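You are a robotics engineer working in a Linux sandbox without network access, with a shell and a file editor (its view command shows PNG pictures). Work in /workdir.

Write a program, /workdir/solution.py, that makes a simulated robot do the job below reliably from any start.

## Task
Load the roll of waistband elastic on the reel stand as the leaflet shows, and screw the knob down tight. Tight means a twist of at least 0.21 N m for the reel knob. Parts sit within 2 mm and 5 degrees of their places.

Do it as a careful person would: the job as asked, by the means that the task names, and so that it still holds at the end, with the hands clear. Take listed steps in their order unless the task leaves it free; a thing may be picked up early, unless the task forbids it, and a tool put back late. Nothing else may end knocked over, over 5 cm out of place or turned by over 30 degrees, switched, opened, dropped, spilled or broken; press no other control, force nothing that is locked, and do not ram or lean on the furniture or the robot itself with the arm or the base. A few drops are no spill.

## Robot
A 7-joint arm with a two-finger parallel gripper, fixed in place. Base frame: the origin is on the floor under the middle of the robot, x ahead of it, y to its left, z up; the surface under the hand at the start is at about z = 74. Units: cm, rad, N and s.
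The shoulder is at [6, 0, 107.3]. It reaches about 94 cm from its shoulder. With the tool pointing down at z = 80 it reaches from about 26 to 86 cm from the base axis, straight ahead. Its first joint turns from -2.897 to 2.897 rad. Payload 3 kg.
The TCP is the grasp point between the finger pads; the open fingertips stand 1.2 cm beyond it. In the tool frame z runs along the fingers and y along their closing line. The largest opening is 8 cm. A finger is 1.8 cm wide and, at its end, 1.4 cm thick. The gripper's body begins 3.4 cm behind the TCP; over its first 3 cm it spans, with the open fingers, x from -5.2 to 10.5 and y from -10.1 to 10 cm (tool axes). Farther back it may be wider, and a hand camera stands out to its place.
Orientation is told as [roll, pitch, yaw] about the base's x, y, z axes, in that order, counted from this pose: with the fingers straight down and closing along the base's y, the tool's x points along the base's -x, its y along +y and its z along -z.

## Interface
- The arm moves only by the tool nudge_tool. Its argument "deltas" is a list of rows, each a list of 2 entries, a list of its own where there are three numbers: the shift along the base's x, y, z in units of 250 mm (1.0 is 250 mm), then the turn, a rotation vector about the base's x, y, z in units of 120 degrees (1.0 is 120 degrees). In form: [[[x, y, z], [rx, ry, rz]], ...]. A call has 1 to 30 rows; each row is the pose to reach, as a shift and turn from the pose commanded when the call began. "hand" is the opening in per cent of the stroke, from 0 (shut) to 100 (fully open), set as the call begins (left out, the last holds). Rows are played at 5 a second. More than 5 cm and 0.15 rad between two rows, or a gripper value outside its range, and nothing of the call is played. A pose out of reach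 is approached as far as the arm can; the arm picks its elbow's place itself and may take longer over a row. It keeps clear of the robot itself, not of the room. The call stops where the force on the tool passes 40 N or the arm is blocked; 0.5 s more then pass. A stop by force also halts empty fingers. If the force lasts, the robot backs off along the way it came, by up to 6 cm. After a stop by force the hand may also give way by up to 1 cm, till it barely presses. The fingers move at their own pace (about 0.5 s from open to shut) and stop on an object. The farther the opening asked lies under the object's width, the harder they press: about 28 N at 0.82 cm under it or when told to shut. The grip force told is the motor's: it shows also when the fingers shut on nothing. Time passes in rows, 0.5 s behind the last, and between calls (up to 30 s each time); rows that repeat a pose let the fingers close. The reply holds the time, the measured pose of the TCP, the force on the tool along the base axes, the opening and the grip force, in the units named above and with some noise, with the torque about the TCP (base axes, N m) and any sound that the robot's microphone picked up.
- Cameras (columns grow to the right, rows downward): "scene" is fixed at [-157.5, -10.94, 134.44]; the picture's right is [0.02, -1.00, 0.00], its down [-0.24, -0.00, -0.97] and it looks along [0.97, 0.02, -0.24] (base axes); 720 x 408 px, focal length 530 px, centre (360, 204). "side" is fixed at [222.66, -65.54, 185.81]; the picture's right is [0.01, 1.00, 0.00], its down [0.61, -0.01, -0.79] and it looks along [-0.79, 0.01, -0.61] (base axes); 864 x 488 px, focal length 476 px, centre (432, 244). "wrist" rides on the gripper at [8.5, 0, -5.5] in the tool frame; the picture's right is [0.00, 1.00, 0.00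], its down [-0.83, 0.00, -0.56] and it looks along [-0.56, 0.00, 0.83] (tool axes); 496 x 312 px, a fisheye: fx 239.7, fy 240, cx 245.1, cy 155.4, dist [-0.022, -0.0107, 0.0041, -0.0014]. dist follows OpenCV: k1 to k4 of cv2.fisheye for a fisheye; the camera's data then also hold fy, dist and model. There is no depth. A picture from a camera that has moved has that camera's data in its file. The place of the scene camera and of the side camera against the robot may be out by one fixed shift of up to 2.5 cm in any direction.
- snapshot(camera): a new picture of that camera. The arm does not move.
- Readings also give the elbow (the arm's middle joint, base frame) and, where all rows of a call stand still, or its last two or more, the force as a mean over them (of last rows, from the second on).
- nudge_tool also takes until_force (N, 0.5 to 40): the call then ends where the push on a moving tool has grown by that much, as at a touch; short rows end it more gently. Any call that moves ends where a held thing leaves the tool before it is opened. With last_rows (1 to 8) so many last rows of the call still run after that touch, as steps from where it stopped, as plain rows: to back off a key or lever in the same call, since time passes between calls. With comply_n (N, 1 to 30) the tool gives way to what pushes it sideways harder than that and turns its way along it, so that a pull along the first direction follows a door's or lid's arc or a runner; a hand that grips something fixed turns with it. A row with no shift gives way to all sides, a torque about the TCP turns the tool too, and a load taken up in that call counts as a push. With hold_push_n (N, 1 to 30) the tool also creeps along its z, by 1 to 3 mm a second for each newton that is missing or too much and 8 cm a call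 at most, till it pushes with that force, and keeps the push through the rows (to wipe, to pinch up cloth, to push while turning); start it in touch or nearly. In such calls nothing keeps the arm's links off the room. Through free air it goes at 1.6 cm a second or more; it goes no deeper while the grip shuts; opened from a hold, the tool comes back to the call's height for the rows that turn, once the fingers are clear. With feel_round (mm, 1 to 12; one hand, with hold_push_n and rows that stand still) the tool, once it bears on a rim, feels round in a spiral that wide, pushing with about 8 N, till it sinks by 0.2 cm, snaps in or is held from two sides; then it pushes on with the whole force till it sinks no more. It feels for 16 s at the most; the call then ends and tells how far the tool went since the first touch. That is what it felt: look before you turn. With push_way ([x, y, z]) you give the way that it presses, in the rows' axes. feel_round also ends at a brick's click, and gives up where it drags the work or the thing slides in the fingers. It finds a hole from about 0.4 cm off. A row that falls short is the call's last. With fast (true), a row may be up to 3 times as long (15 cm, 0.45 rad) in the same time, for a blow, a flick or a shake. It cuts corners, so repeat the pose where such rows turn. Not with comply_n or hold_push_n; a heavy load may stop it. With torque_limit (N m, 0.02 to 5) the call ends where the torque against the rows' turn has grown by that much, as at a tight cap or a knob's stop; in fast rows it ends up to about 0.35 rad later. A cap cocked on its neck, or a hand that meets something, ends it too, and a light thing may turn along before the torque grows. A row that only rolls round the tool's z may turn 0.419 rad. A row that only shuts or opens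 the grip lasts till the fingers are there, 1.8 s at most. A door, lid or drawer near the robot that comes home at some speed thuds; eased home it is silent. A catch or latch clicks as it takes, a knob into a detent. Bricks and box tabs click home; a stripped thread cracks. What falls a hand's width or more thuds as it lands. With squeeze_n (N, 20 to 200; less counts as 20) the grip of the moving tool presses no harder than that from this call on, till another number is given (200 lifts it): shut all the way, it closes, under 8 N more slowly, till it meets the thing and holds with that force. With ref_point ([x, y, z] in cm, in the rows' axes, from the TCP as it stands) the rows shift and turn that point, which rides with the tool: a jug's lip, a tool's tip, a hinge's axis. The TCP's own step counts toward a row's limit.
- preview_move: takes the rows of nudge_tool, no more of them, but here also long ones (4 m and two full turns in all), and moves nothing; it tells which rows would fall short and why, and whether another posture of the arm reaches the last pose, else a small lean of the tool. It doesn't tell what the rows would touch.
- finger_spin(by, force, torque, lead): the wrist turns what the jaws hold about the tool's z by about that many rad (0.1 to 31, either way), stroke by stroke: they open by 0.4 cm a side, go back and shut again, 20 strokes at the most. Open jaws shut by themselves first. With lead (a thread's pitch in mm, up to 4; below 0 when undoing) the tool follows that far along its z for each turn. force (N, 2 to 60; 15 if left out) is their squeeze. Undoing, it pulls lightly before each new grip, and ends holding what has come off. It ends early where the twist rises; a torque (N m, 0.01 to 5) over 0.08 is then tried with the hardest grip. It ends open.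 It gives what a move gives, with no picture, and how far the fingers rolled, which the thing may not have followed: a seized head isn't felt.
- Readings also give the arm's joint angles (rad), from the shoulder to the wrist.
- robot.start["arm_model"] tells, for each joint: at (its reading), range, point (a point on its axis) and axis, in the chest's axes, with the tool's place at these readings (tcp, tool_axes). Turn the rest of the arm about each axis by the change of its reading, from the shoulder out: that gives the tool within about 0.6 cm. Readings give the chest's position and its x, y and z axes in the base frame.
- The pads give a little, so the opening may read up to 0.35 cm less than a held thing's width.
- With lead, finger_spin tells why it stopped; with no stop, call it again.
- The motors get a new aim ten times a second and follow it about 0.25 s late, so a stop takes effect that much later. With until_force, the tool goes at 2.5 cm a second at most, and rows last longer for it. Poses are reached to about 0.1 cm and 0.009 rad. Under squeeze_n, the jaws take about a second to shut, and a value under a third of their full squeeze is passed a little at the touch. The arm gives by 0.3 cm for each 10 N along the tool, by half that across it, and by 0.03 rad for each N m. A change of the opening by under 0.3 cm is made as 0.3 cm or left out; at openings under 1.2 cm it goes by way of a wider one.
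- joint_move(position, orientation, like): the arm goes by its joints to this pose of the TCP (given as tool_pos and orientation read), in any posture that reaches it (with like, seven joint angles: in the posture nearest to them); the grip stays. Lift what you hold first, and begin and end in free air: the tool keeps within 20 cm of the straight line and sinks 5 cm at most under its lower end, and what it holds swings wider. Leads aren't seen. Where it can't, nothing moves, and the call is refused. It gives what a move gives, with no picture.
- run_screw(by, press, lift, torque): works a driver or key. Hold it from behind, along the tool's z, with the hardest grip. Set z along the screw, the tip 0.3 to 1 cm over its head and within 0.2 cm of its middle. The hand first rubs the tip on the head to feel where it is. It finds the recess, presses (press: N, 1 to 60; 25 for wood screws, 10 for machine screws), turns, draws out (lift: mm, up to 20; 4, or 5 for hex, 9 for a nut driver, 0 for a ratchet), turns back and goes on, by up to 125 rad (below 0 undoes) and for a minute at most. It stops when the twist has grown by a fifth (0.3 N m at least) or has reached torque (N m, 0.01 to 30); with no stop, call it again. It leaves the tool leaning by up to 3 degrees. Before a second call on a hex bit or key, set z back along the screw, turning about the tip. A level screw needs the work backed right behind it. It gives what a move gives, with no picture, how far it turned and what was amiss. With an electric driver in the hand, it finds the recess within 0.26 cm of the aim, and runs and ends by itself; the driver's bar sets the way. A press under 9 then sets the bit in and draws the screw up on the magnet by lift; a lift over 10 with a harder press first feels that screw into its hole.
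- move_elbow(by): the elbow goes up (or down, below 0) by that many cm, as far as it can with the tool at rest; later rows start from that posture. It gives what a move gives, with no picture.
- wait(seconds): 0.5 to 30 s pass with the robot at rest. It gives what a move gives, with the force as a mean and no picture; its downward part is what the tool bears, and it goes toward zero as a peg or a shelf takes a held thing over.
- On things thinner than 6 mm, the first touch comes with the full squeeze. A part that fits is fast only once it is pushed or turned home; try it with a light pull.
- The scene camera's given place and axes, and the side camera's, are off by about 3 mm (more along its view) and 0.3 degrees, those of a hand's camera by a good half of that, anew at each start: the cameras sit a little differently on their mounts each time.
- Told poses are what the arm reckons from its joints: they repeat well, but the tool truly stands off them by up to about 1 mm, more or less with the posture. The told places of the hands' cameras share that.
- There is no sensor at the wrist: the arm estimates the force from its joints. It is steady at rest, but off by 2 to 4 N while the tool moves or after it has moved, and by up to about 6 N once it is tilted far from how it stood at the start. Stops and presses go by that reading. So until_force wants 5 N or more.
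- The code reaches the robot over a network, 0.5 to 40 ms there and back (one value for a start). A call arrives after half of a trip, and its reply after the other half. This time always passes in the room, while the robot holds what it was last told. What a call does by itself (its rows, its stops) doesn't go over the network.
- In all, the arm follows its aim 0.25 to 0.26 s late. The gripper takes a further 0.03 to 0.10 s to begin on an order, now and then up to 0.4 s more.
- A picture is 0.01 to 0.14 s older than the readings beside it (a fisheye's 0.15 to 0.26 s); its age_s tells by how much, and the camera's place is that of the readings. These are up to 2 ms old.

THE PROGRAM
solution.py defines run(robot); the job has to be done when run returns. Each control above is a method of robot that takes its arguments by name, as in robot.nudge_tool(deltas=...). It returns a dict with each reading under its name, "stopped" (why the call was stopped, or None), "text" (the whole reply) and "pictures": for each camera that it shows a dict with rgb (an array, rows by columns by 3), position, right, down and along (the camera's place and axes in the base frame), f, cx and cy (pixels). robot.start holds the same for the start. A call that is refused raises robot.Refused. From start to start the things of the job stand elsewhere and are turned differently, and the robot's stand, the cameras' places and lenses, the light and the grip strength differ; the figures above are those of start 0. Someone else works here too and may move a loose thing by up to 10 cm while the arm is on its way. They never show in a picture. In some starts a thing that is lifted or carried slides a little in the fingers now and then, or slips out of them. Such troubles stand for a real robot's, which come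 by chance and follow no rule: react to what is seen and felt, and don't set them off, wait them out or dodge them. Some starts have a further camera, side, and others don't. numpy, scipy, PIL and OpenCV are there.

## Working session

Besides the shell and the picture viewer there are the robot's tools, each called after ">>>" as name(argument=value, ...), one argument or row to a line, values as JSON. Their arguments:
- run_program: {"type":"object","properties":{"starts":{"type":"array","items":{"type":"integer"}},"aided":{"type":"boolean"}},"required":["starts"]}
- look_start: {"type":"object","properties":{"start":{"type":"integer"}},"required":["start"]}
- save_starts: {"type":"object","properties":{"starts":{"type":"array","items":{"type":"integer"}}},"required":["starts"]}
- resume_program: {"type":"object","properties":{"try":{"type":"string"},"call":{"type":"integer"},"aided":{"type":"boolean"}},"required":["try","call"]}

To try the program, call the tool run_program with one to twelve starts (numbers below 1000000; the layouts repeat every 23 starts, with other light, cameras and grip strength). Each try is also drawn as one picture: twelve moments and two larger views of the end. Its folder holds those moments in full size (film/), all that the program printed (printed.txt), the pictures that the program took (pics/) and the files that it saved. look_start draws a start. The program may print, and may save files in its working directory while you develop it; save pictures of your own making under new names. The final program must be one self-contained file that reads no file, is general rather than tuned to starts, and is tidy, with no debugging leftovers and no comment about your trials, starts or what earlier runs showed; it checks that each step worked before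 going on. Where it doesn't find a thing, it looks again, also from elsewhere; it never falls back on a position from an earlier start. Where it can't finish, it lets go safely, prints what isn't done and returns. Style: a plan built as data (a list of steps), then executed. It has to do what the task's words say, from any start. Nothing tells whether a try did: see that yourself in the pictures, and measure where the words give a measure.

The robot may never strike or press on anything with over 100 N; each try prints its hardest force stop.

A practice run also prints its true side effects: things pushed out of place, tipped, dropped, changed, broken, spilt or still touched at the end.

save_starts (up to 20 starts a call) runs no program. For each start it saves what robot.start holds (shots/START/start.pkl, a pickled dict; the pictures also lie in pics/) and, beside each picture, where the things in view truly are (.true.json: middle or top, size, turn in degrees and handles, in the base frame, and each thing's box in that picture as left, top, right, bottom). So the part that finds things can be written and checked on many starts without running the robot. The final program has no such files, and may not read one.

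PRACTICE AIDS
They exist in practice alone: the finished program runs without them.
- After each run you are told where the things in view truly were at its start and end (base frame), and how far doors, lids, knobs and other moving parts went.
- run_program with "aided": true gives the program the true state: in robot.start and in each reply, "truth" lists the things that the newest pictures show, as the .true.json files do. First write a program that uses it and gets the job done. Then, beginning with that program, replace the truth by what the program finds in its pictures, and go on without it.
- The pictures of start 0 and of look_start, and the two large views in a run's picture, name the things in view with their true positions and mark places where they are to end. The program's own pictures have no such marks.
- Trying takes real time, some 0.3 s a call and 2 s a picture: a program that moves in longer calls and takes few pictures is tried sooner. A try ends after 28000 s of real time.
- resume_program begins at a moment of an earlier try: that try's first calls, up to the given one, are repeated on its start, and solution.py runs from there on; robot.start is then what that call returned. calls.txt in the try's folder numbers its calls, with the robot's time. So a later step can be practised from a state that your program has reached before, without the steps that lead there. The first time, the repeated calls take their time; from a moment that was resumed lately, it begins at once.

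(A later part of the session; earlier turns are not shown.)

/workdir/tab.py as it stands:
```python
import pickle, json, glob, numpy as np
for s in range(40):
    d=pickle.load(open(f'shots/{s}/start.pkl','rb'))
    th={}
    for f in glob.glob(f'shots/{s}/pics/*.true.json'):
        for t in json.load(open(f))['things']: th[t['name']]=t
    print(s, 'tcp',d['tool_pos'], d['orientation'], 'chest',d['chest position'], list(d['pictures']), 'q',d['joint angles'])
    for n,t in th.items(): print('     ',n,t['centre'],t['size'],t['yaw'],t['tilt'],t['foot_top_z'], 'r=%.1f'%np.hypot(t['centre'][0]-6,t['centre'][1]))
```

View /tmp/w0.png

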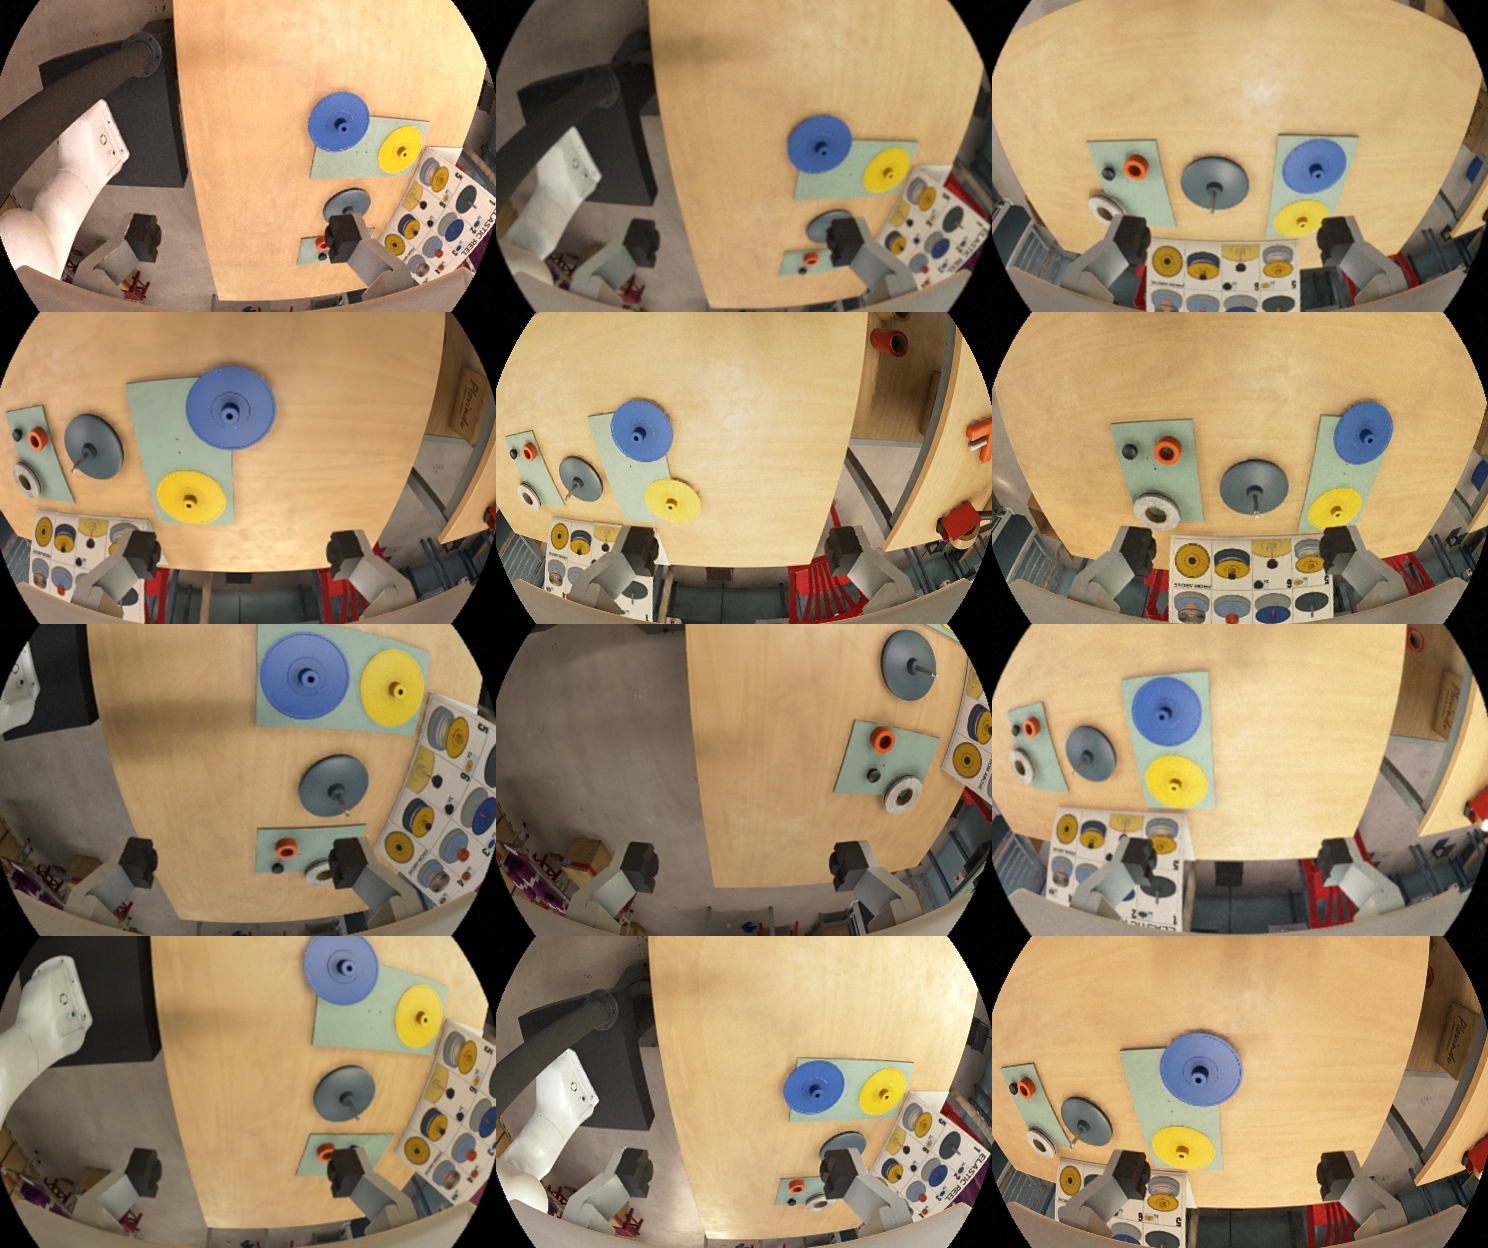

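View /tmp/w1.png

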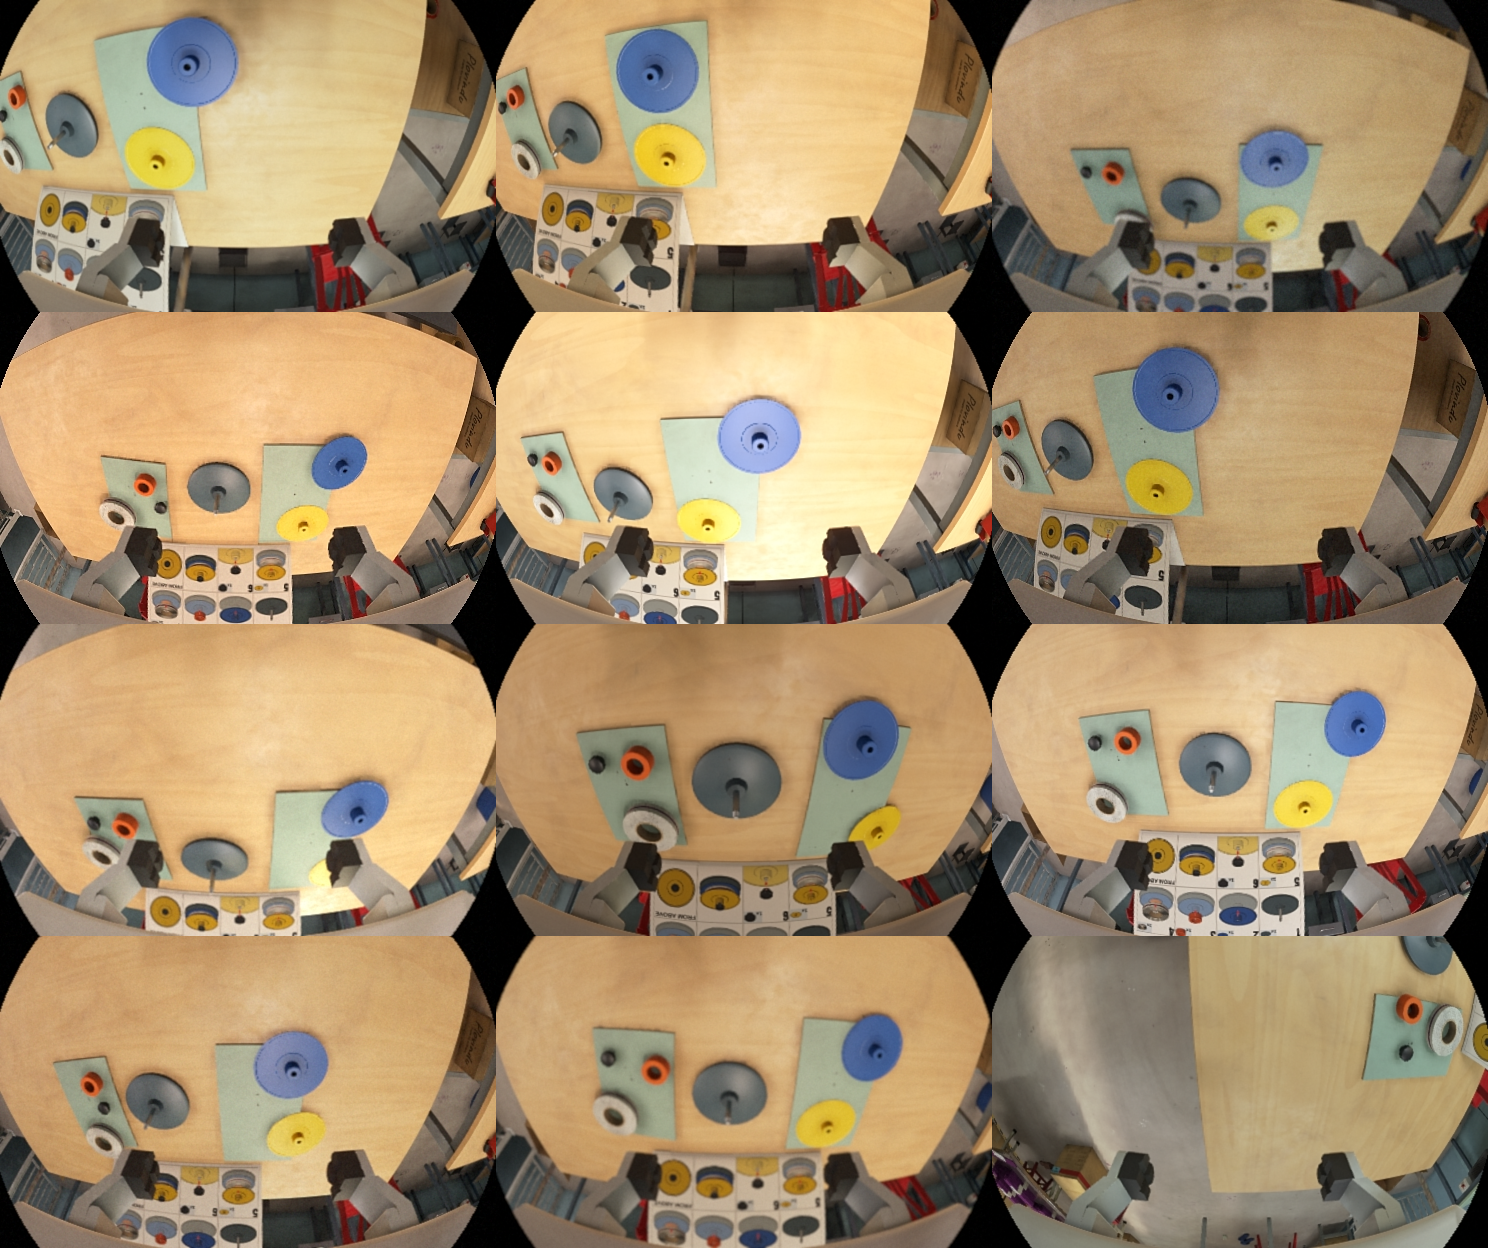

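```bash
cd /workdir; python3 -c "
from PIL import Image
import numpy as np
for cam in ['scene','side']:
  ims=[Image.open(f'shots/{s}/pics/000_{cam}.png').convert('RGB') for s in range(12)]
  W=Image.new('RGB',(600*3,340*4))
  for i in range(12): W.paste(ims[i].resize((600,340)),((i%3)*600,(i//3)*340))
  W.save(f'/tmp/{cam}.png')
"; python3 tab.py 2>/dev/null| tail -n +170 | cut -c1-150 | head -130
```

```text
22 tcp [44.96, -18.16, 106.53] [0.0, 0.002, 0.002] chest [0.01, -0.01, 107.28] ['scene', 'wrist', 'side'] q [-0.077, -0.368, -0.339, 2.452, -0.14, 1.0
      reel stand [62.6, -20.5, 78.4] [14.4, 14.4, 8.8] -87.0 0 [74.0, 82.8] r=60.2
      lower flange [52.0, 6.8, 76.1] [14.0, 14.0, 2.6] -124.0 0 [74.8, 77.4] r=46.5
      reel core [56.1, -33.7, 76.0] [5.0, 5.0, 2.5] 35.0 0 [74.8, 77.3] r=60.4
      elastic roll [66.8, -45.9, 76.0] [11.1, 11.1, 2.5] -81.0 0 [74.8, 77.3] r=76.2
      upper flange [70.5, 0.5, 75.8] [14.0, 14.0, 2.1] -90.0 0 [74.8, 76.9] r=64.5
      reel knob [53.3, -43.3, 75.8] [3.2, 3.2, 2.1] -98.0 0 [74.8, 76.9] r=64.1
      flange board [62.5, 0.5, 74.4] [17.0, 31.0, 0.8] -90.0 0 [74.0, 74.8] r=56.5
      elastic board [61.4, -40.0, 74.4] [17.0, 26.0, 0.8] -98.0 0 [74.0, 74.8] r=68.3
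23 tcp [41.27, 31.02, 104.64] [0.0, 0.0, 0.0] chest [0.01, 0.01, 107.3] ['scene', 'wrist', 'side'] q [0.721, -0.204, 0.002, 2.367, 0.0, 0.979, 0.723]
      reel stand [23.8, 65.2, 78.4] [14.4, 14.4, 8.8] -11.0 0 [74.0, 82.8] r=67.6
      lower flange [-2.0, 56.4, 76.1] [14.0, 14.0, 2.6] -128.0 0 [74.8, 77.4] r=57.0
      reel core [38.5, 61.2, 76.0] [5.0, 5.0, 2.5] 166.0 0 [74.8, 77.3] r=69.3
      elastic roll [40.8, 73.5, 76.0] [11.1, 11.1, 2.5] -87.0 0 [74.8, 77.3] r=81.3
      upper flange [4.5, 75.5, 75.8] [14.0, 14.0, 2.1] 0.0 0 [74.8, 76.9] r=75.5
      reel knob [47.0, 63.1, 75.8] [3.2, 3.2, 2.1] -144.0 0 [74.8, 76.9] r=75.3
24 tcp [32.8, 35.74, 108.15] [0.0, 0.0, 0.0] chest [-0.0, 0.01, 107.3] ['scene', 'wrist', 'side'] q [1.056, -0.312, -0.12, 2.379, -0.042, 1.075, 0.962
      reel stand [24.4, 69.8, 78.4] [14.4, 14.4, 8.8] 0.0 0 [74.0, 82.8] r=72.2
      lower flange [-2.5, 60.8, 76.1] [14.0, 14.0, 2.6] 42.0 0 [74.8, 77.4] r=61.4
      reel core [39.3, 67.0, 76.0] [5.0, 5.0, 2.5] 121.0 0 [74.8, 77.3] r=74.8
      elastic roll [41.2, 80.5, 76.0] [11.1, 11.1, 2.5] 25.0 0 [74.8, 77.3] r=87.9
      upper flange [4.5, 80.5, 75.8] [14.0, 14.0, 2.1] 0.0 0 [74.8, 76.9] r=80.5
      reel knob [47.6, 65.9, 75.8] [3.2, 3.2, 2.1] -177.0 0 [74.8, 76.9] r=77.9
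25 tcp [50.7, -2.8, 109.31] [0.0, 0.0, 0.0] chest [-0.02, -0.01, 107.3] ['scene', 'wrist', 'side'] q [-0.031, -0.318, -0.03, 2.354, -0.01, 1.105, -0.0
      reel stand [63.9, -25.1, 78.4] [14.4, 14.4, 8.8] -94.0 0 [74.0, 82.8] r=63.1
      lower flange [59.5, -4.5, 76.1] [14.0, 14.0, 2.6] -90.0 0 [74.8, 77.4] r=53.7
      reel core [58.5, -41.0, 76.0] [5.0, 5.0, 2.5] -90.0 0 [74.8, 77.3] r=66.6
      elastic roll [73.0, -54.1, 75.9] [11.1, 11.1, 2.5] 166.0 7 [73.8, 78.0] r=86.1
      upper flange [75.5, -4.5, 75.8] [14.0, 14.0, 2.1] -90.0 0 [74.8, 76.9] r=69.6
      reel knob [60.4, -48.5, 75.8] [3.2, 3.2, 2.1] 8.0 0 [74.8, 76.9] r=72.9
      flange board [67.5, -4.5, 74.4] [17.0, 31.0, 0.8] -90.0 0 [74.0, 74.8] r=61.7
26 tcp [42.12, 18.54, 107.56] [0.0, 0.0, -0.002] chest [-0.02, -0.01, 107.32] ['scene', 'wrist', 'side'] q [0.469, -0.435, 0.003, 2.506, 0.002, 1.072,
      reel stand [58.6, -23.5, 78.4] [14.4, 14.4, 8.8] -97.0 0 [74.0, 82.8] r=57.6
      lower flange [52.5, 3.9, 76.1] [14.0, 14.0, 2.6] -94.0 0 [74.8, 77.4] r=46.7
      reel core [54.8, -38.4, 76.0] [5.0, 5.0, 2.5] 67.0 0 [74.8, 77.3] r=62.1
      elastic roll [66.1, -51.3, 76.0] [11.1, 11.1, 2.5] -72.0 0 [74.8, 77.3] r=79.0
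      upper flange [70.5, -4.5, 75.8] [14.0, 14.0, 2.1] -90.0 0 [74.8, 76.9] r=64.7
      reel knob [53.0, -46.9, 75.8] [3.2, 3.2, 2.1] -93.0 0 [74.8, 76.9] r=66.4
27 tcp [47.5, 9.74, 103.51] [0.0, 0.0, -0.002] chest [-0.01, -0.0, 107.31] ['scene', 'wrist', 'side'] q [0.213, -0.321, 0.017, 2.515, 0.007, 0.949, 0.
      reel stand [63.4, -32.2, 78.4] [14.4, 14.4, 8.8] -89.0 0 [74.0, 82.8] r=65.8
      lower flange [50.9, -10.4, 76.1] [14.0, 14.0, 2.6] -97.0 0 [74.8, 77.4] r=46.1
      reel core [53.4, -47.9, 76.0] [5.0, 5.0, 2.5] -92.0 0 [74.8, 77.3] r=67.4
      elastic roll [70.1, -60.4, 76.0] [11.1, 11.1, 2.5] -30.0 0 [74.8, 77.3] r=88.1
      upper flange [69.4, -6.6, 75.8] [14.0, 14.0, 2.1] -88.0 0 [74.8, 76.9] r=63.7
      reel knob [53.6, -57.7, 75.8] [3.2, 3.2, 2.1] -89.0 0 [74.8, 76.9] r=74.8
      flange board [61.6, -14.2, 74.4] [17.0, 31.0, 0.8] -88.0 0 [74.0, 74.8] r=57.4
28 tcp [32.72, -35.81, 105.82] [0.0, 0.0, 0.0] chest [0.01, 0.01, 107.28] ['scene', 'wrist', 'side'] q [0.117, -0.518, -0.965, 2.395, -0.473, 1.108, -
      reel stand [63.7, -24.6, 78.4] [14.4, 14.4, 8.8] -84.0 0 [74.0, 82.8] r=62.7
      lower flange [50.4, -2.8, 76.1] [14.0, 14.0, 2.6] -72.0 0 [74.8, 77.4] r=44.5
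      reel core [53.5, -41.0, 76.0] [5.0, 5.0, 2.5] -90.0 0 [74.8, 77.3] r=62.7
      elastic roll [69.5, -46.6, 76.0] [11.1, 11.1, 2.5] -68.0 0 [74.8, 77.3] r=78.8
      upper flange [70.5, -4.5, 75.8] [14.0, 14.0, 2.1] -90.0 0 [74.8, 76.9] r=64.7
      reel knob [53.5, -49.0, 75.8] [3.2, 3.2, 2.1] -90.0 0 [74.8, 76.9] r=68.2
      elastic board [61.0, -44.5, 74.4] [17.0, 26.0, 0.8] -90.0 0 [74.0, 74.8] r=70.7
29 tcp [23.32, 40.43, 109.44] [0.0, 0.0, 0.0] chest [-0.02, -0.0, 107.31] ['scene', 'wrist', 'side'] q [1.152, -0.344, 0.012, 2.375, 0.005, 1.11, 1.16
      reel stand [30.0, 67.7, 78.4] [14.4, 14.4, 8.8] -11.0 0 [74.0, 82.8] r=71.8
      lower flange [9.5, 59.5, 76.1] [14.0, 14.0, 2.6] 0.0 0 [74.8, 77.4] r=59.6
      reel core [46.0, 59.7, 76.0] [5.0, 5.0, 2.5] -49.0 0 [74.8, 77.3] r=71.9
      elastic roll [57.0, 71.6, 76.0] [11.1, 11.1, 2.5] 168.0 0 [74.8, 77.3] r=87.9
      upper flange [9.5, 75.5, 75.8] [14.0, 14.0, 2.1] 0.0 0 [74.8, 76.9] r=75.6
      reel knob [54.0, 58.5, 75.8] [3.2, 3.2, 2.1] 0.0 0 [74.8, 76.9] r=75.7
30 tcp [-1.98, 41.01, 102.87] [0.0, 0.0, 0.0] chest [-0.0, -0.01, 107.3] ['scene', 'wrist', 'side'] q [1.08, -0.431, 0.663, 2.539, 0.316, 0.972, 1.515
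      reel stand [27.8, 64.9, 78.4] [14.4, 14.4, 8.8] 1.0 0 [74.0, 82.8] r=68.5
      lower flange [9.1, 56.7, 76.1] [14.0, 14.0, 2.6] 172.0 0 [74.8, 77.4] r=56.8
      reel core [43.5, 60.6, 76.0] [5.0, 5.0, 2.5] -71.0 0 [74.8, 77.3] r=71.3
      elastic roll [57.2, 71.9, 76.0] [11.1, 11.1, 2.5] 171.0 0 [74.8, 77.3] r=88.3
      upper flange [9.5, 75.5, 75.8] [14.0, 14.0, 2.1] 0.0 0 [74.8, 76.9] r=75.6
      reel knob [51.8, 60.9, 75.8] [3.2, 3.2, 2.1] 63.0 0 [74.8, 76.9] r=76.2
      flange board [9.5, 67.5, 74.4] [17.0, 31.0, 0.8] 0.0 0 [74.0, 74.8] r=67.6
31 tcp [50.3, 0.27, 109.11] [0.0, 0.0, -0.002] chest [-0.01, 0.01, 107.29] ['scene', 'wrist', 'side'] q [0.007, -0.332, 0.0, 2.372, 0.0, 1.1, 0.009]
      reel stand [62.8, -34.9, 78.4] [14.4, 14.4, 8.8] -82.0 0 [74.0, 82.8] r=66.7
      lower flange [54.5, -14.5, 76.1] [14.0, 14.0, 2.6] -90.0 0 [74.8, 77.4] r=50.6
      reel core [53.3, -51.4, 76.0] [5.0, 5.0, 2.5] -92.0 0 [74.8, 77.3] r=69.9
      elastic roll [64.0, -62.5, 76.0] [11.1, 11.1, 2.5] -162.0 0 [74.8, 77.3] r=85.3
      upper flange [70.5, -14.5, 75.8] [14.0, 14.0, 2.1] -90.0 0 [74.8, 76.9] r=66.1
      reel knob [53.0, -59.4, 75.8] [3.2, 3.2, 2.1] -92.0 0 [74.8, 76.9] r=75.7
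      flange board [62.5, -14.5, 74.4] [17.0, 31.0, 0.8] -90.0 0 [74.0, 74.8] r=58.3
32 tcp [39.89, 39.27, 101.43] [0.0, 0.0, 0.0] chest [0.01, 0.01, 107.27] ['scene', 'wrist', 'side'] q [0.85, -0.019, 0.009, 2.248, 0.0, 0.915, 0.859]
      reel stand [24.0, 61.3, 78.4] [14.4, 14.4, 8.8] -168.0 0 [74.0, 82.8] r=63.9
      lower flange [-2.2, 56.2, 76.1] [14.0, 14.0, 2.6] 68.0 0 [74.8, 77.4] r=56.8
      reel core [40.8, 60.4, 76.0] [5.0, 5.0, 2.5] -4.0 0 [74.8, 77.3] r=69.7
      elastic roll [53.1, 73.3, 76.0] [11.1, 11.1, 2.5] -6.0 0 [74.8, 77.3] r=87.1
      upper flange [4.5, 75.5, 75.8] [14.0, 14.0, 2.1] 0.0 0 [74.8, 76.9] r=75.5
      reel knob [40.7, 68.1, 75.8] [3.2, 3.2, 2.1] -10.0 0 [74.8, 76.9] r=76.4
      elastic board [44.8, 67.7, 74.4] [17.0, 26.0, 0.8] -4.0 0 [74.0, 74.8] r=78.0
33 tcp [15.72, 48.8, 103.12] [0.0, 0.0, 0.0] chest [0.02, 0.02, 107.3] ['scene', 'wrist', 'side'] q [1.347, -0.103, 0.028, 2.297, 0.003, 0.946, 1.372]
      reel stand [23.4, 74.8, 78.4] [14.4, 14.4, 8.8] -10.0 0 [74.0, 82.8] r=76.8
      lower flange [2.5, 61.8, 76.1] [14.0, 14.0, 2.6] 145.0 0 [74.8, 77.4] r=61.9
      reel core [38.6, 63.4, 76.0] [5.0, 5.0, 2.5] 165.0 0 [74.8, 77.3] r=71.3
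      elastic roll [50.6, 74.5, 76.0] [11.1, 11.1, 2.5] -27.0 0 [74.8, 77.3] r=86.8
      upper flange [3.5, 80.5, 75.8] [14.0, 14.0, 2.1] 1.0 0 [74.8, 76.9] r=80.5
      reel knob [49.0, 63.5, 75.8] [3.2, 3.2, 2.1] 0.0 0 [74.8, 76.9] r=76.7
      flange board [3.6, 72.5, 74.4] [17.0, 31.0, 0.8] 1.0 0 [74.0, 74.8] r=72.5
34 tcp [47.98, 7.39, 107.73] [0.0, -0.002, 0.0] chest [0.02, 0.0, 107.28] ['scene', 'wrist', 'side'] q [0.157, -0.372, 0.016, 2.447, 0.007, 1.066, 0.1
      reel stand [64.1, -35.9, 78.4] [14.4, 14.4, 8.8] -92.0 0 [74.0, 82.8] r=68.3
      lower flange [51.5, -7.1, 76.1] [14.0, 14.0, 2.6] -151.0 0 [74.8, 77.4] r=46.1
      reel core [53.5, -51.0, 76.0] [5.0, 5.0, 2.5] -90.0 0 [74.8, 77.3] r=69.7
      elastic roll [72.5, -58.0, 76.0] [11.1, 11.1, 2.5] -85.0 0 [74.8, 77.3] r=88.2
      upper flange [70.5, -12.8, 75.8] [14.0, 14.0, 2.1] -90.0 0 [74.8, 76.9] r=65.8
      reel knob [53.6, -57.5, 75.8] [3.2, 3.2, 2.1] 78.0 0 [74.8, 76.9] r=74.6
      flange board [62.5, -12.8, 74.4] [17.0, 31.0, 0.8] -90.0 0 [74.0, 74.8] r=57.9
35 tcp [53.0, -7.84, 106.81] [0.0, 0.0, 0.0] chest [-0.02, -0.0, 107.3] ['scene', 'wrist', 'side'] q [0.024, -0.211, -0.182, 2.311, -0.044, 1.038, -0.
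      reel stand [62.5, -28.5, 78.4] [14.4, 14.4, 8.8] -83.0 0 [74.0, 82.8] r=63.3
      lower flange [53.1, -1.4, 76.1] [14.0, 14.0, 2.6] -80.0 0 [74.8, 77.4] r=47.1
      reel core [53.2, -43.1, 76.0] [5.0, 5.0, 2.5] 79.0 0 [74.8, 77.3] r=63.9
      elastic roll [68.4, -57.3, 76.0] [11.1, 11.1, 2.5] 97.0 0 [74.8, 77.3] r=84.7
      upper flange [70.5, -9.5, 75.8] [14.0, 14.0, 2.1] -90.0 0 [74.8, 76.9] r=65.2
      reel knob [56.7, -53.3, 75.8] [3.2, 3.2, 2.1] -54.0 0 [74.8, 76.9] r=73.6
      flange board [62.5, -9.5, 74.4] [17.0, 31.0, 0.8] -90.0 0 [74.0, 74.8] r=57.3
36 tcp [42.69, -2.21, 103.11] [0.0, 0.0, -0.002] chest [-0.01, -0.01, 107.31] ['scene', 'wrist', 'side'] q [-0.037, -0.511, -0.023, 2.688, -0.014, 0.9
      reel stand [64.8, -40.4, 78.4] [14.4, 14.4, 8.8] -168.0 0 [74.0, 82.8] r=71.3
      lower flange [54.5, -19.5, 76.1] [14.0, 14.0, 2.6] -90.0 0 [74.8, 77.4] r=52.3
      reel core [53.8, -55.6, 76.0] [5.0, 5.0, 2.5] -90.0 0 [74.8, 77.3] r=73.3
      elastic roll [70.4, -61.1, 76.0] [11.1, 11.1, 2.5] -58.0 0 [74.8, 77.3] r=88.8
      upper flange [70.5, -19.5, 75.8] [14.0, 14.0, 2.1] -90.0 0 [74.8, 76.9] r=67.4
      reel knob [55.3, -63.7, 75.8] [3.2, 3.2, 2.1] -53.0 0 [74.8, 76.9] r=80.5
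      flange board [62.5, -19.5, 74.4] [17.0, 31.0, 0.8] -90.0 0 [74.0, 74.8] r=59.8
37 tcp [51.0, 3.61, 105.74] [0.002, 0.002, 0.0] chest [-0.0, 0.0, 107.31] ['scene', 'wrist', 'side'] q [0.054, -0.271, 0.024, 2.403, 0.009, 1.009, 0.0
      reel stand [62.6, -39.2, 78.4] [14.4, 14.4, 8.8] -102.0 0 [74.0, 82.8] r=68.8
      lower flange [50.8, -20.7, 76.1] [14.0, 14.0, 2.6] -171.0 0 [74.8, 77.4] r=49.4
      reel core [53.5, -56.0, 76.0] [5.0, 5.0, 2.5] -90.0 0 [74.8, 77.3] r=73.4
      elastic roll [71.4, -56.1, 76.0] [11.1, 11.1, 2.5] 82.0 0 [74.8, 77.3] r=86.2
      upper flange [70.5, -19.5, 75.8] [14.0, 14.0, 2.1] -90.0 0 [74.8, 76.9] r=67.4
      reel knob [53.5, -64.0, 75.8] [3.2, 3.2, 2.1] -90.0 0 [74.8, 76.9] r=79.7
      flange board [62.5, -19.5, 74.4] [17.0, 31.0, 0.8] -90.0 0 [74.0, 74.8] r=59.8
38 tcp [47.61, -6.05, 104.31] [0.0, 0.0, -0.002] chest [0.0, 0.0, 107.3] ['scene', 'wrist', 'side'] q [-0.124, -0.353, -0.019, 2.52, -0.009, 0.972, -0
      reel stand [58.4, -32.7, 78.4] [14.4, 14.4, 8.8] -89.0 0 [74.0, 82.8] r=61.8
      lower flange [51.6, -5.5, 76.0] [14.0, 14.0, 2.6] -24.0 6 [73.8, 78.3] r=45.9
      reel core [56.3, -49.8, 76.0] [5.0, 5.0, 2.5] -98.0 0 [74.8, 77.3] r=70.8
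      elastic roll [67.1, -61.7, 76.0] [11.1, 11.1, 2.5] -133.0 0 [74.8, 77.3] r=86.8
```

View /tmp/scene.png

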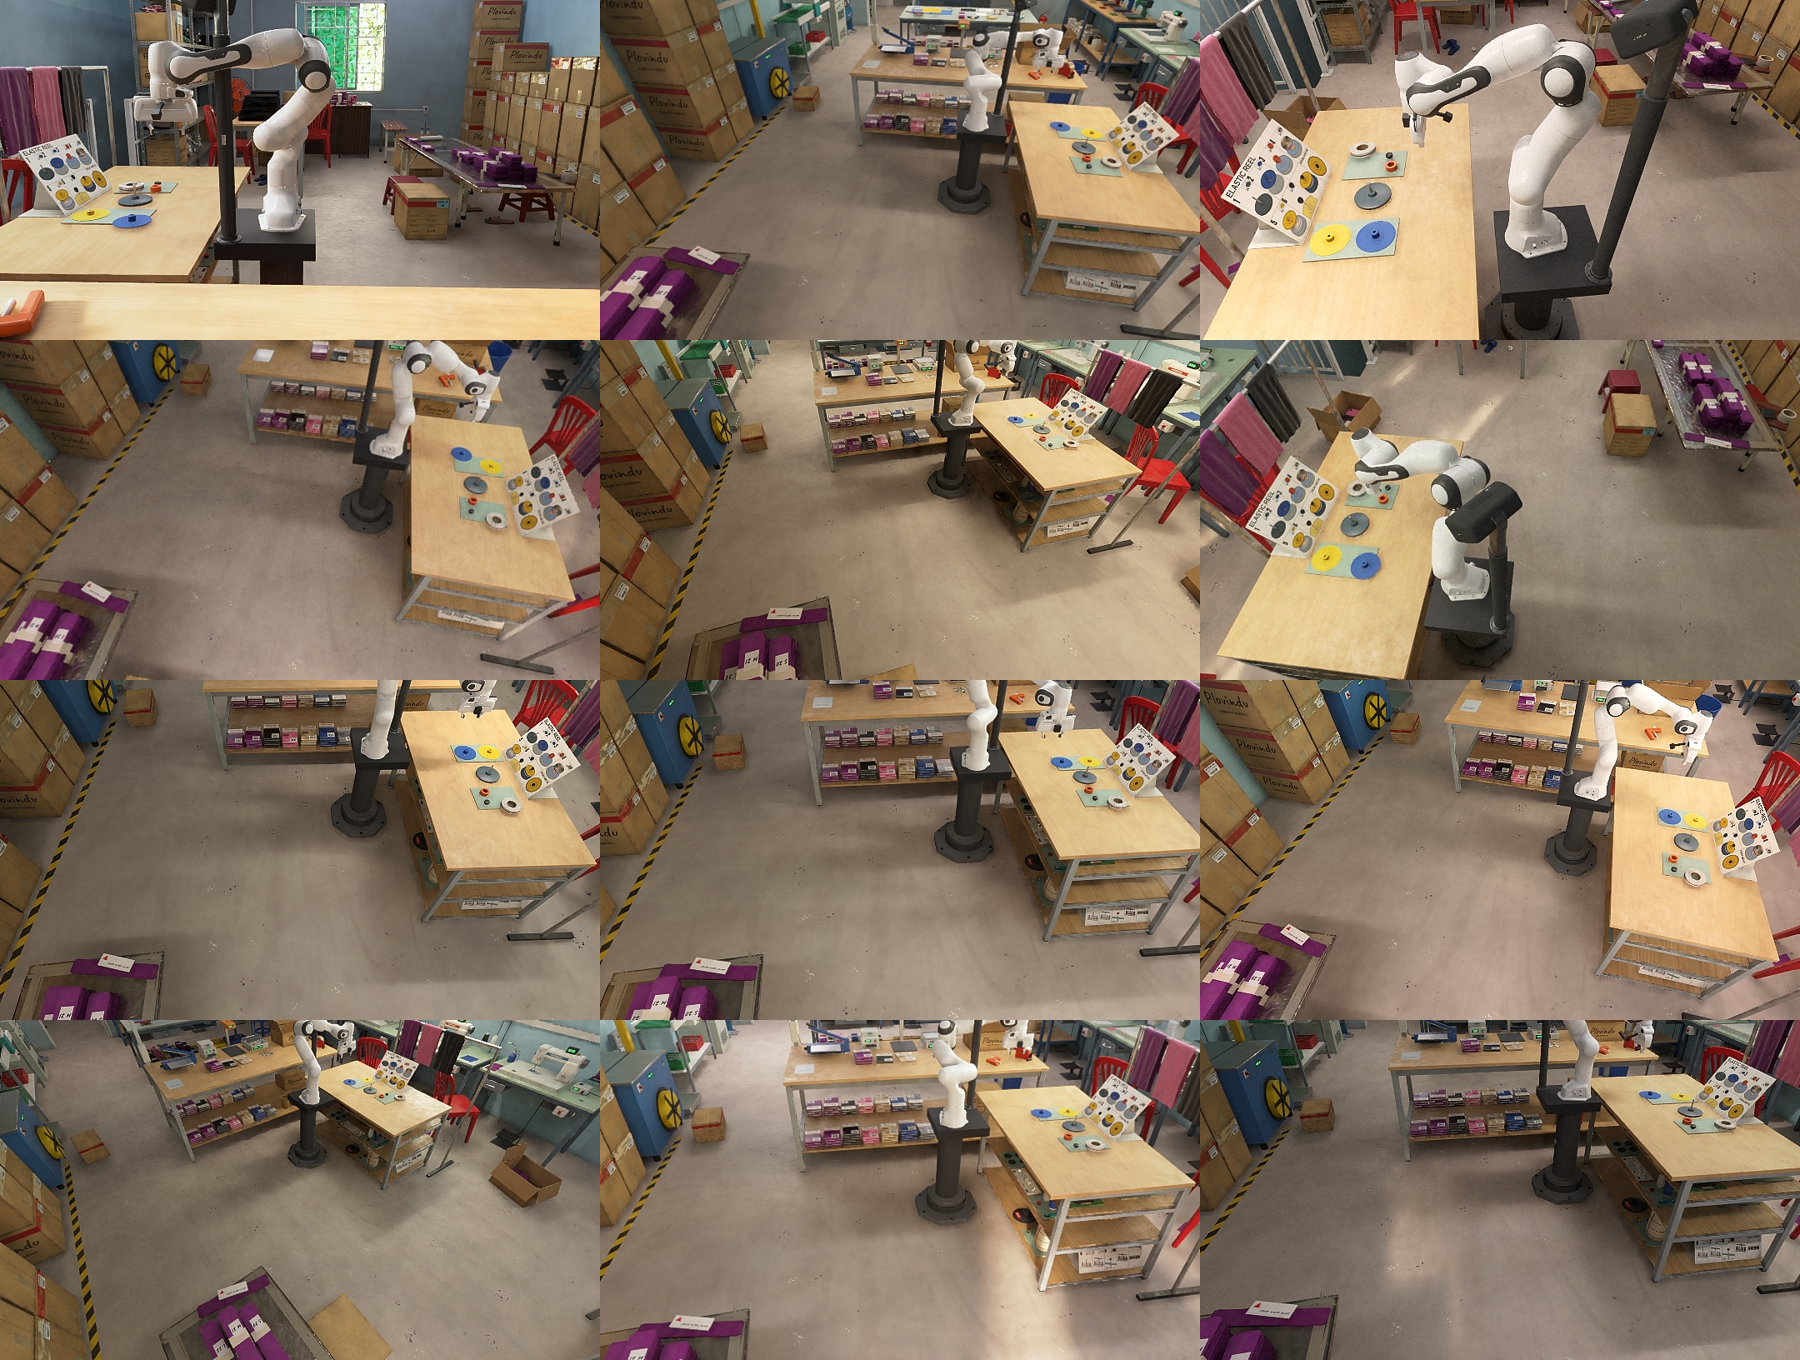

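```bash
mkdir -p /workdir/dev; cd /workdir; cat > dev/base.py <<'EOF'
import numpy as np, pickle
from scipy.spatial.transform import Rotation as Rot
R0 = np.diag([-1., 1., -1.])
def pose_of(r):
    return np.array(r['tool_pos'], float), Rot.from_euler('xyz', r['orientation']).as_matrix() @ R0
def frame(yaw, lean=0.0, side=0.0):
    return (Rot.from_euler('z', yaw) * Rot.from_euler('y', -lean) * Rot.from_euler('x', side)).as_matrix() @ R0
class Arm:
    def __init__(s, robot):
        s.robot = robot; s.r = robot.start; s.n = 0; s.log=[]
    @property
    def p(s): return pose_of(s.r)[0]
    @property
    def R(s): return pose_of(s.r)[1]
    def rows(s, p, R, step=4.0, turn=0.12):
        d = np.array(p, float) - s.p
        w = Rot.from_matrix(R @ s.R.T).as_rotvec()
        n = int(max(1, np.ceil(np.linalg.norm(d) / step), np.ceil(np.linalg.norm(w) / turn)))
        return [[list(d * k / n / 25), list(w * k / n / np.radians(120))] for k in range(1, n + 1)]
    def go(s, p, R=None, step=4.0, hold=0, **kw):
        R = s.R if R is None else R
        while True:
            rows = s.rows(p, R, step)
            last = len(rows) + hold <= 30
            rows = rows + [rows[-1]] * hold if last else rows[:26]
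            s.r = s.robot.nudge_tool(deltas=rows, **kw)
            if last or s.r['stopped']: break
        print('go', np.round(p, 2), '->', s.r['tool_pos'], s.r['orientation'], 'F', s.r['force'], 'gap', s.r['finger_gap'], s.r['grasp_force'], 'stop', s.r['stopped'], 'q', s.r['joint angles'], 't', s.r['clock'])
        return s.r
    def snap(s, tag='', cam='wrist'):
        r = s.robot.snapshot(camera=cam)
        pickle.dump(dict(pic=r['pictures'][cam], truth=r.get('truth'), state={k: v for k, v in s.r.items() if k not in ('pictures',)}), open('snap_%03d_%s.pkl' % (s.n, tag), 'wb'))
        s.n += 1
        return r
EOF
cat dev/base.py > solution.py; cat >> solution.py <<'EOF'
def run(robot):
    a = Arm(robot)
    T = {t['name']: t for t in robot.start['truth']}
    print(T)
    st = np.array(T['reel stand']['centre'])
    a.go([55, -25, 105], frame(0))
    print(a.r['text']); print(list(a.r), list(a.r['pictures']))
    r = a.snap('over'); print(r['text']); print(list(r))
    a.go([72, -25, 100], frame(0, 0.45)); a.snap('leaf')
    for y in (-15, -25, -35):
        a.go([78, y, 100], frame(0, 0.45)); a.snap('leaf')
    for y in (-35, -25, -15):
        a.go([75, y, 90], frame(0, 0.45)); a.snap('leaf')
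    a.go([60, -25, 95], frame(0))
    for n in ('reel stand', 'lower flange', 'upper flange', 'reel core', 'reel knob', 'elastic roll'):
        t = T[n]; c = np.array(t['centre']); top = t['foot_top_z'][1]
        a.go([c[0], c[1], 92], frame(0)); a.snap(n.replace(' ', '_'))
        a.go([c[0], c[1], top + 3], frame(0)); a.snap(n.replace(' ', '_'))
        a.go([c[0], c[1], 92], frame(0))
EOF
```

```text
(no output)
```

>>> run_program(
  starts=[5],
  aided=true,
)

```text
start 5: the program ran to its end; ended at 41 s after 47 calls; force stops 0; side effects: none; picture: runs/004_start5/film.png
truly, at the start (base frame, cm): reel stand middle [63.7, -24.6, 78.4], turned -84.0 degrees; lower flange middle [50.4, -2.8, 76.1], turned -72.0 degrees; reel core middle [53.5, -41.0, 76.0], turned -90.0 degrees; elastic roll middle [69.5, -46.6, 76.0], turned -68.0 degrees; upper flange middle [70.5, -4.5, 75.8], turned -90.0 degrees; reel knob middle [53.5, -49.0, 75.8], turned -90.0 degrees; elastic board middle [61.0, -44.5, 74.4], turned -90.0 degrees
truly, at the end (base frame, cm): reel stand middle [71.3, -22.9, 78.4], turned -84.0 degrees; lower flange middle [50.4, -2.8, 76.1], turned -72.0 degrees; reel core middle [53.5, -41.0, 76.0], turned -90.0 degrees; elastic roll middle [69.5, -46.6, 76.0], turned -68.0 degrees; upper flange middle [70.5, -4.5, 75.8], turned -90.0 degrees; reel knob middle [53.5, -49.0, 75.8], turned -90.0 degrees; elastic board middle [61.0, -44.5, 74.4], turned -90.0 degrees; leaflet middle [89.5, -24.5, 87.3], turned -90.0 degrees; cut length middle [105.0, -42.3, 114.5], its own corners [[103.9, -33.1, 97.4], [103.4, -52.1, 97.7], [105.9, -51.6, 96.8], [105.8, -32.3, 97.7]], 6% lying open
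[-1.9, -0.3, -1.5] gap 8.0 0.0 stop None q [0.813, -0.073, -0.888, 2.573, -0.098, 0.614, 0.012] t 20.8
go [50.4 -2.8 80.4] -> [50.43, -2.84, 80.53] [0.0, 0.005, 0.003] F [-0.3, 1.4, -0.2] gap 8.0 0.2 stop None q [0.672, 0.361, -0.632, 2.532, 0.597, 0.38, -0.497] t 22.7
go [50.4 -2.8 92. ] -> [50.37, -2.71, 91.94] [-0.004, 0.0, 0.005] F [-0.9, 1.6, -2.3] gap 8.0 0.0 stop None q [0.911, -0.082, -0.984, 2.573, -0.124, 0.618, 0.024] t 23.8
go [70.5 -4.5 92. ] -> [70.5, -4.57, 91.94] [0.0, 0.002, -0.003] F [-1.1, 1.4, -1.5] gap 8.0 0.0 stop None q [0.592, 0.611, -0.754, 1.803, 0.508, 0.934, -0.379] t 25.7
go [70.5 -4.5 79.9] -> [70.53, -4.53, 80.0] [0.0, -0.002, -0.005] F [-0.1, 1.2, 0.1] gap 8.0 0.1 stop None q [0.494, 0.813, -0.613, 1.785, 0.656, 0.756, -0.461] t 27.0
go [70.5 -4.5 92. ] -> [70.48, -4.51, 91.98] [0.0, -0.003, 0.005] F [-0.4, 0.4, -1.3] gap 8.0 0.1 stop None q [0.593, 0.606, -0.75, 1.81, 0.506, 0.925, -0.387] t 28.7
go [ 53.5 -41.   92. ] -> [53.52, -40.93, 91.96] [0.004, 0.002, -0.002] F [0.2, 2.0, -0.3] gap 8.0 0.1 stop None q [0.038, 0.588, -0.833, 1.88, 0.543, 0.922, -1.052] t 31.4
go [ 53.5 -41.   80.3] -> [53.48, -41.02, 80.32] [0.002, 0.004, -0.004] F [-0.7, 1.3, -1.1] gap 8.0 0.1 stop None q [-0.07, 0.794, -0.681, 1.861, 0.716, 0.752, -1.15] t 32.7
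go [ 53.5 -41.   92. ] -> [53.46, -41.07, 92.08] [-0.007, 0.0, -0.001] F [-1.7, 2.0, -1.5] gap 8.0 0.1 stop None q [0.049, 0.588, -0.843, 1.887, 0.545, 0.908, -1.054] t 33.8
go [ 53.5 -49.   92. ] -> [53.56, -48.97, 91.9] [0.005, -0.005, 0.0] F [-0.3, 1.7, -0.6] gap 8.0 0.1 stop None q [-0.178, 0.731, -0.768, 1.628, 0.585, 1.021, -1.133] t 34.8
go [ 53.5 -49.   79.9] -> [53.52, -49.03, 79.95] [-0.001, -0.002, 0.007] F [-0.7, 1.7, -2.4] gap 8.0 0.0 stop None q [-0.253, 0.922, -0.651, 1.613, 0.698, 0.85, -1.196] t 36.2
go [ 53.5 -49.   92. ] -> [53.44, -48.93, 92.01] [0.0, 0.0, -0.002] F [0.8, 1.3, 0.2] gap 8.0 0.1 stop None q [-0.173, 0.728, -0.771, 1.635, 0.576, 1.018, -1.127] t 37.5
go [ 69.5 -46.6  92. ] -> [69.51, -46.64, 92.03] [-0.002, 0.002, -0.002] F [0.0, 0.3, -0.7] gap 8.0 0.1 stop None q [-0.323, 1.094, -0.649, 0.883, 0.586, 1.312, -0.824] t 39.1
go [ 69.5 -46.6  80.3] -> [69.52, -46.62, 80.21] [0.0, 0.0, -0.002] F [0.3, 1.3, -1.5] gap 8.0 0.2 stop None q [-0.333, 1.272, -0.63, 0.867, 0.66, 1.161, -0.843] t 40.3
go [ 69.5 -46.6  92. ] -> [69.43, -46.56, 92.06] [0.0, 0.0, -0.002] F [-0.6, 0.4, -1.7] gap 8.0 0.0 stop None q [-0.316, 1.087, -0.654, 0.899, 0.592, 1.306, -0.831] t 41.5
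```

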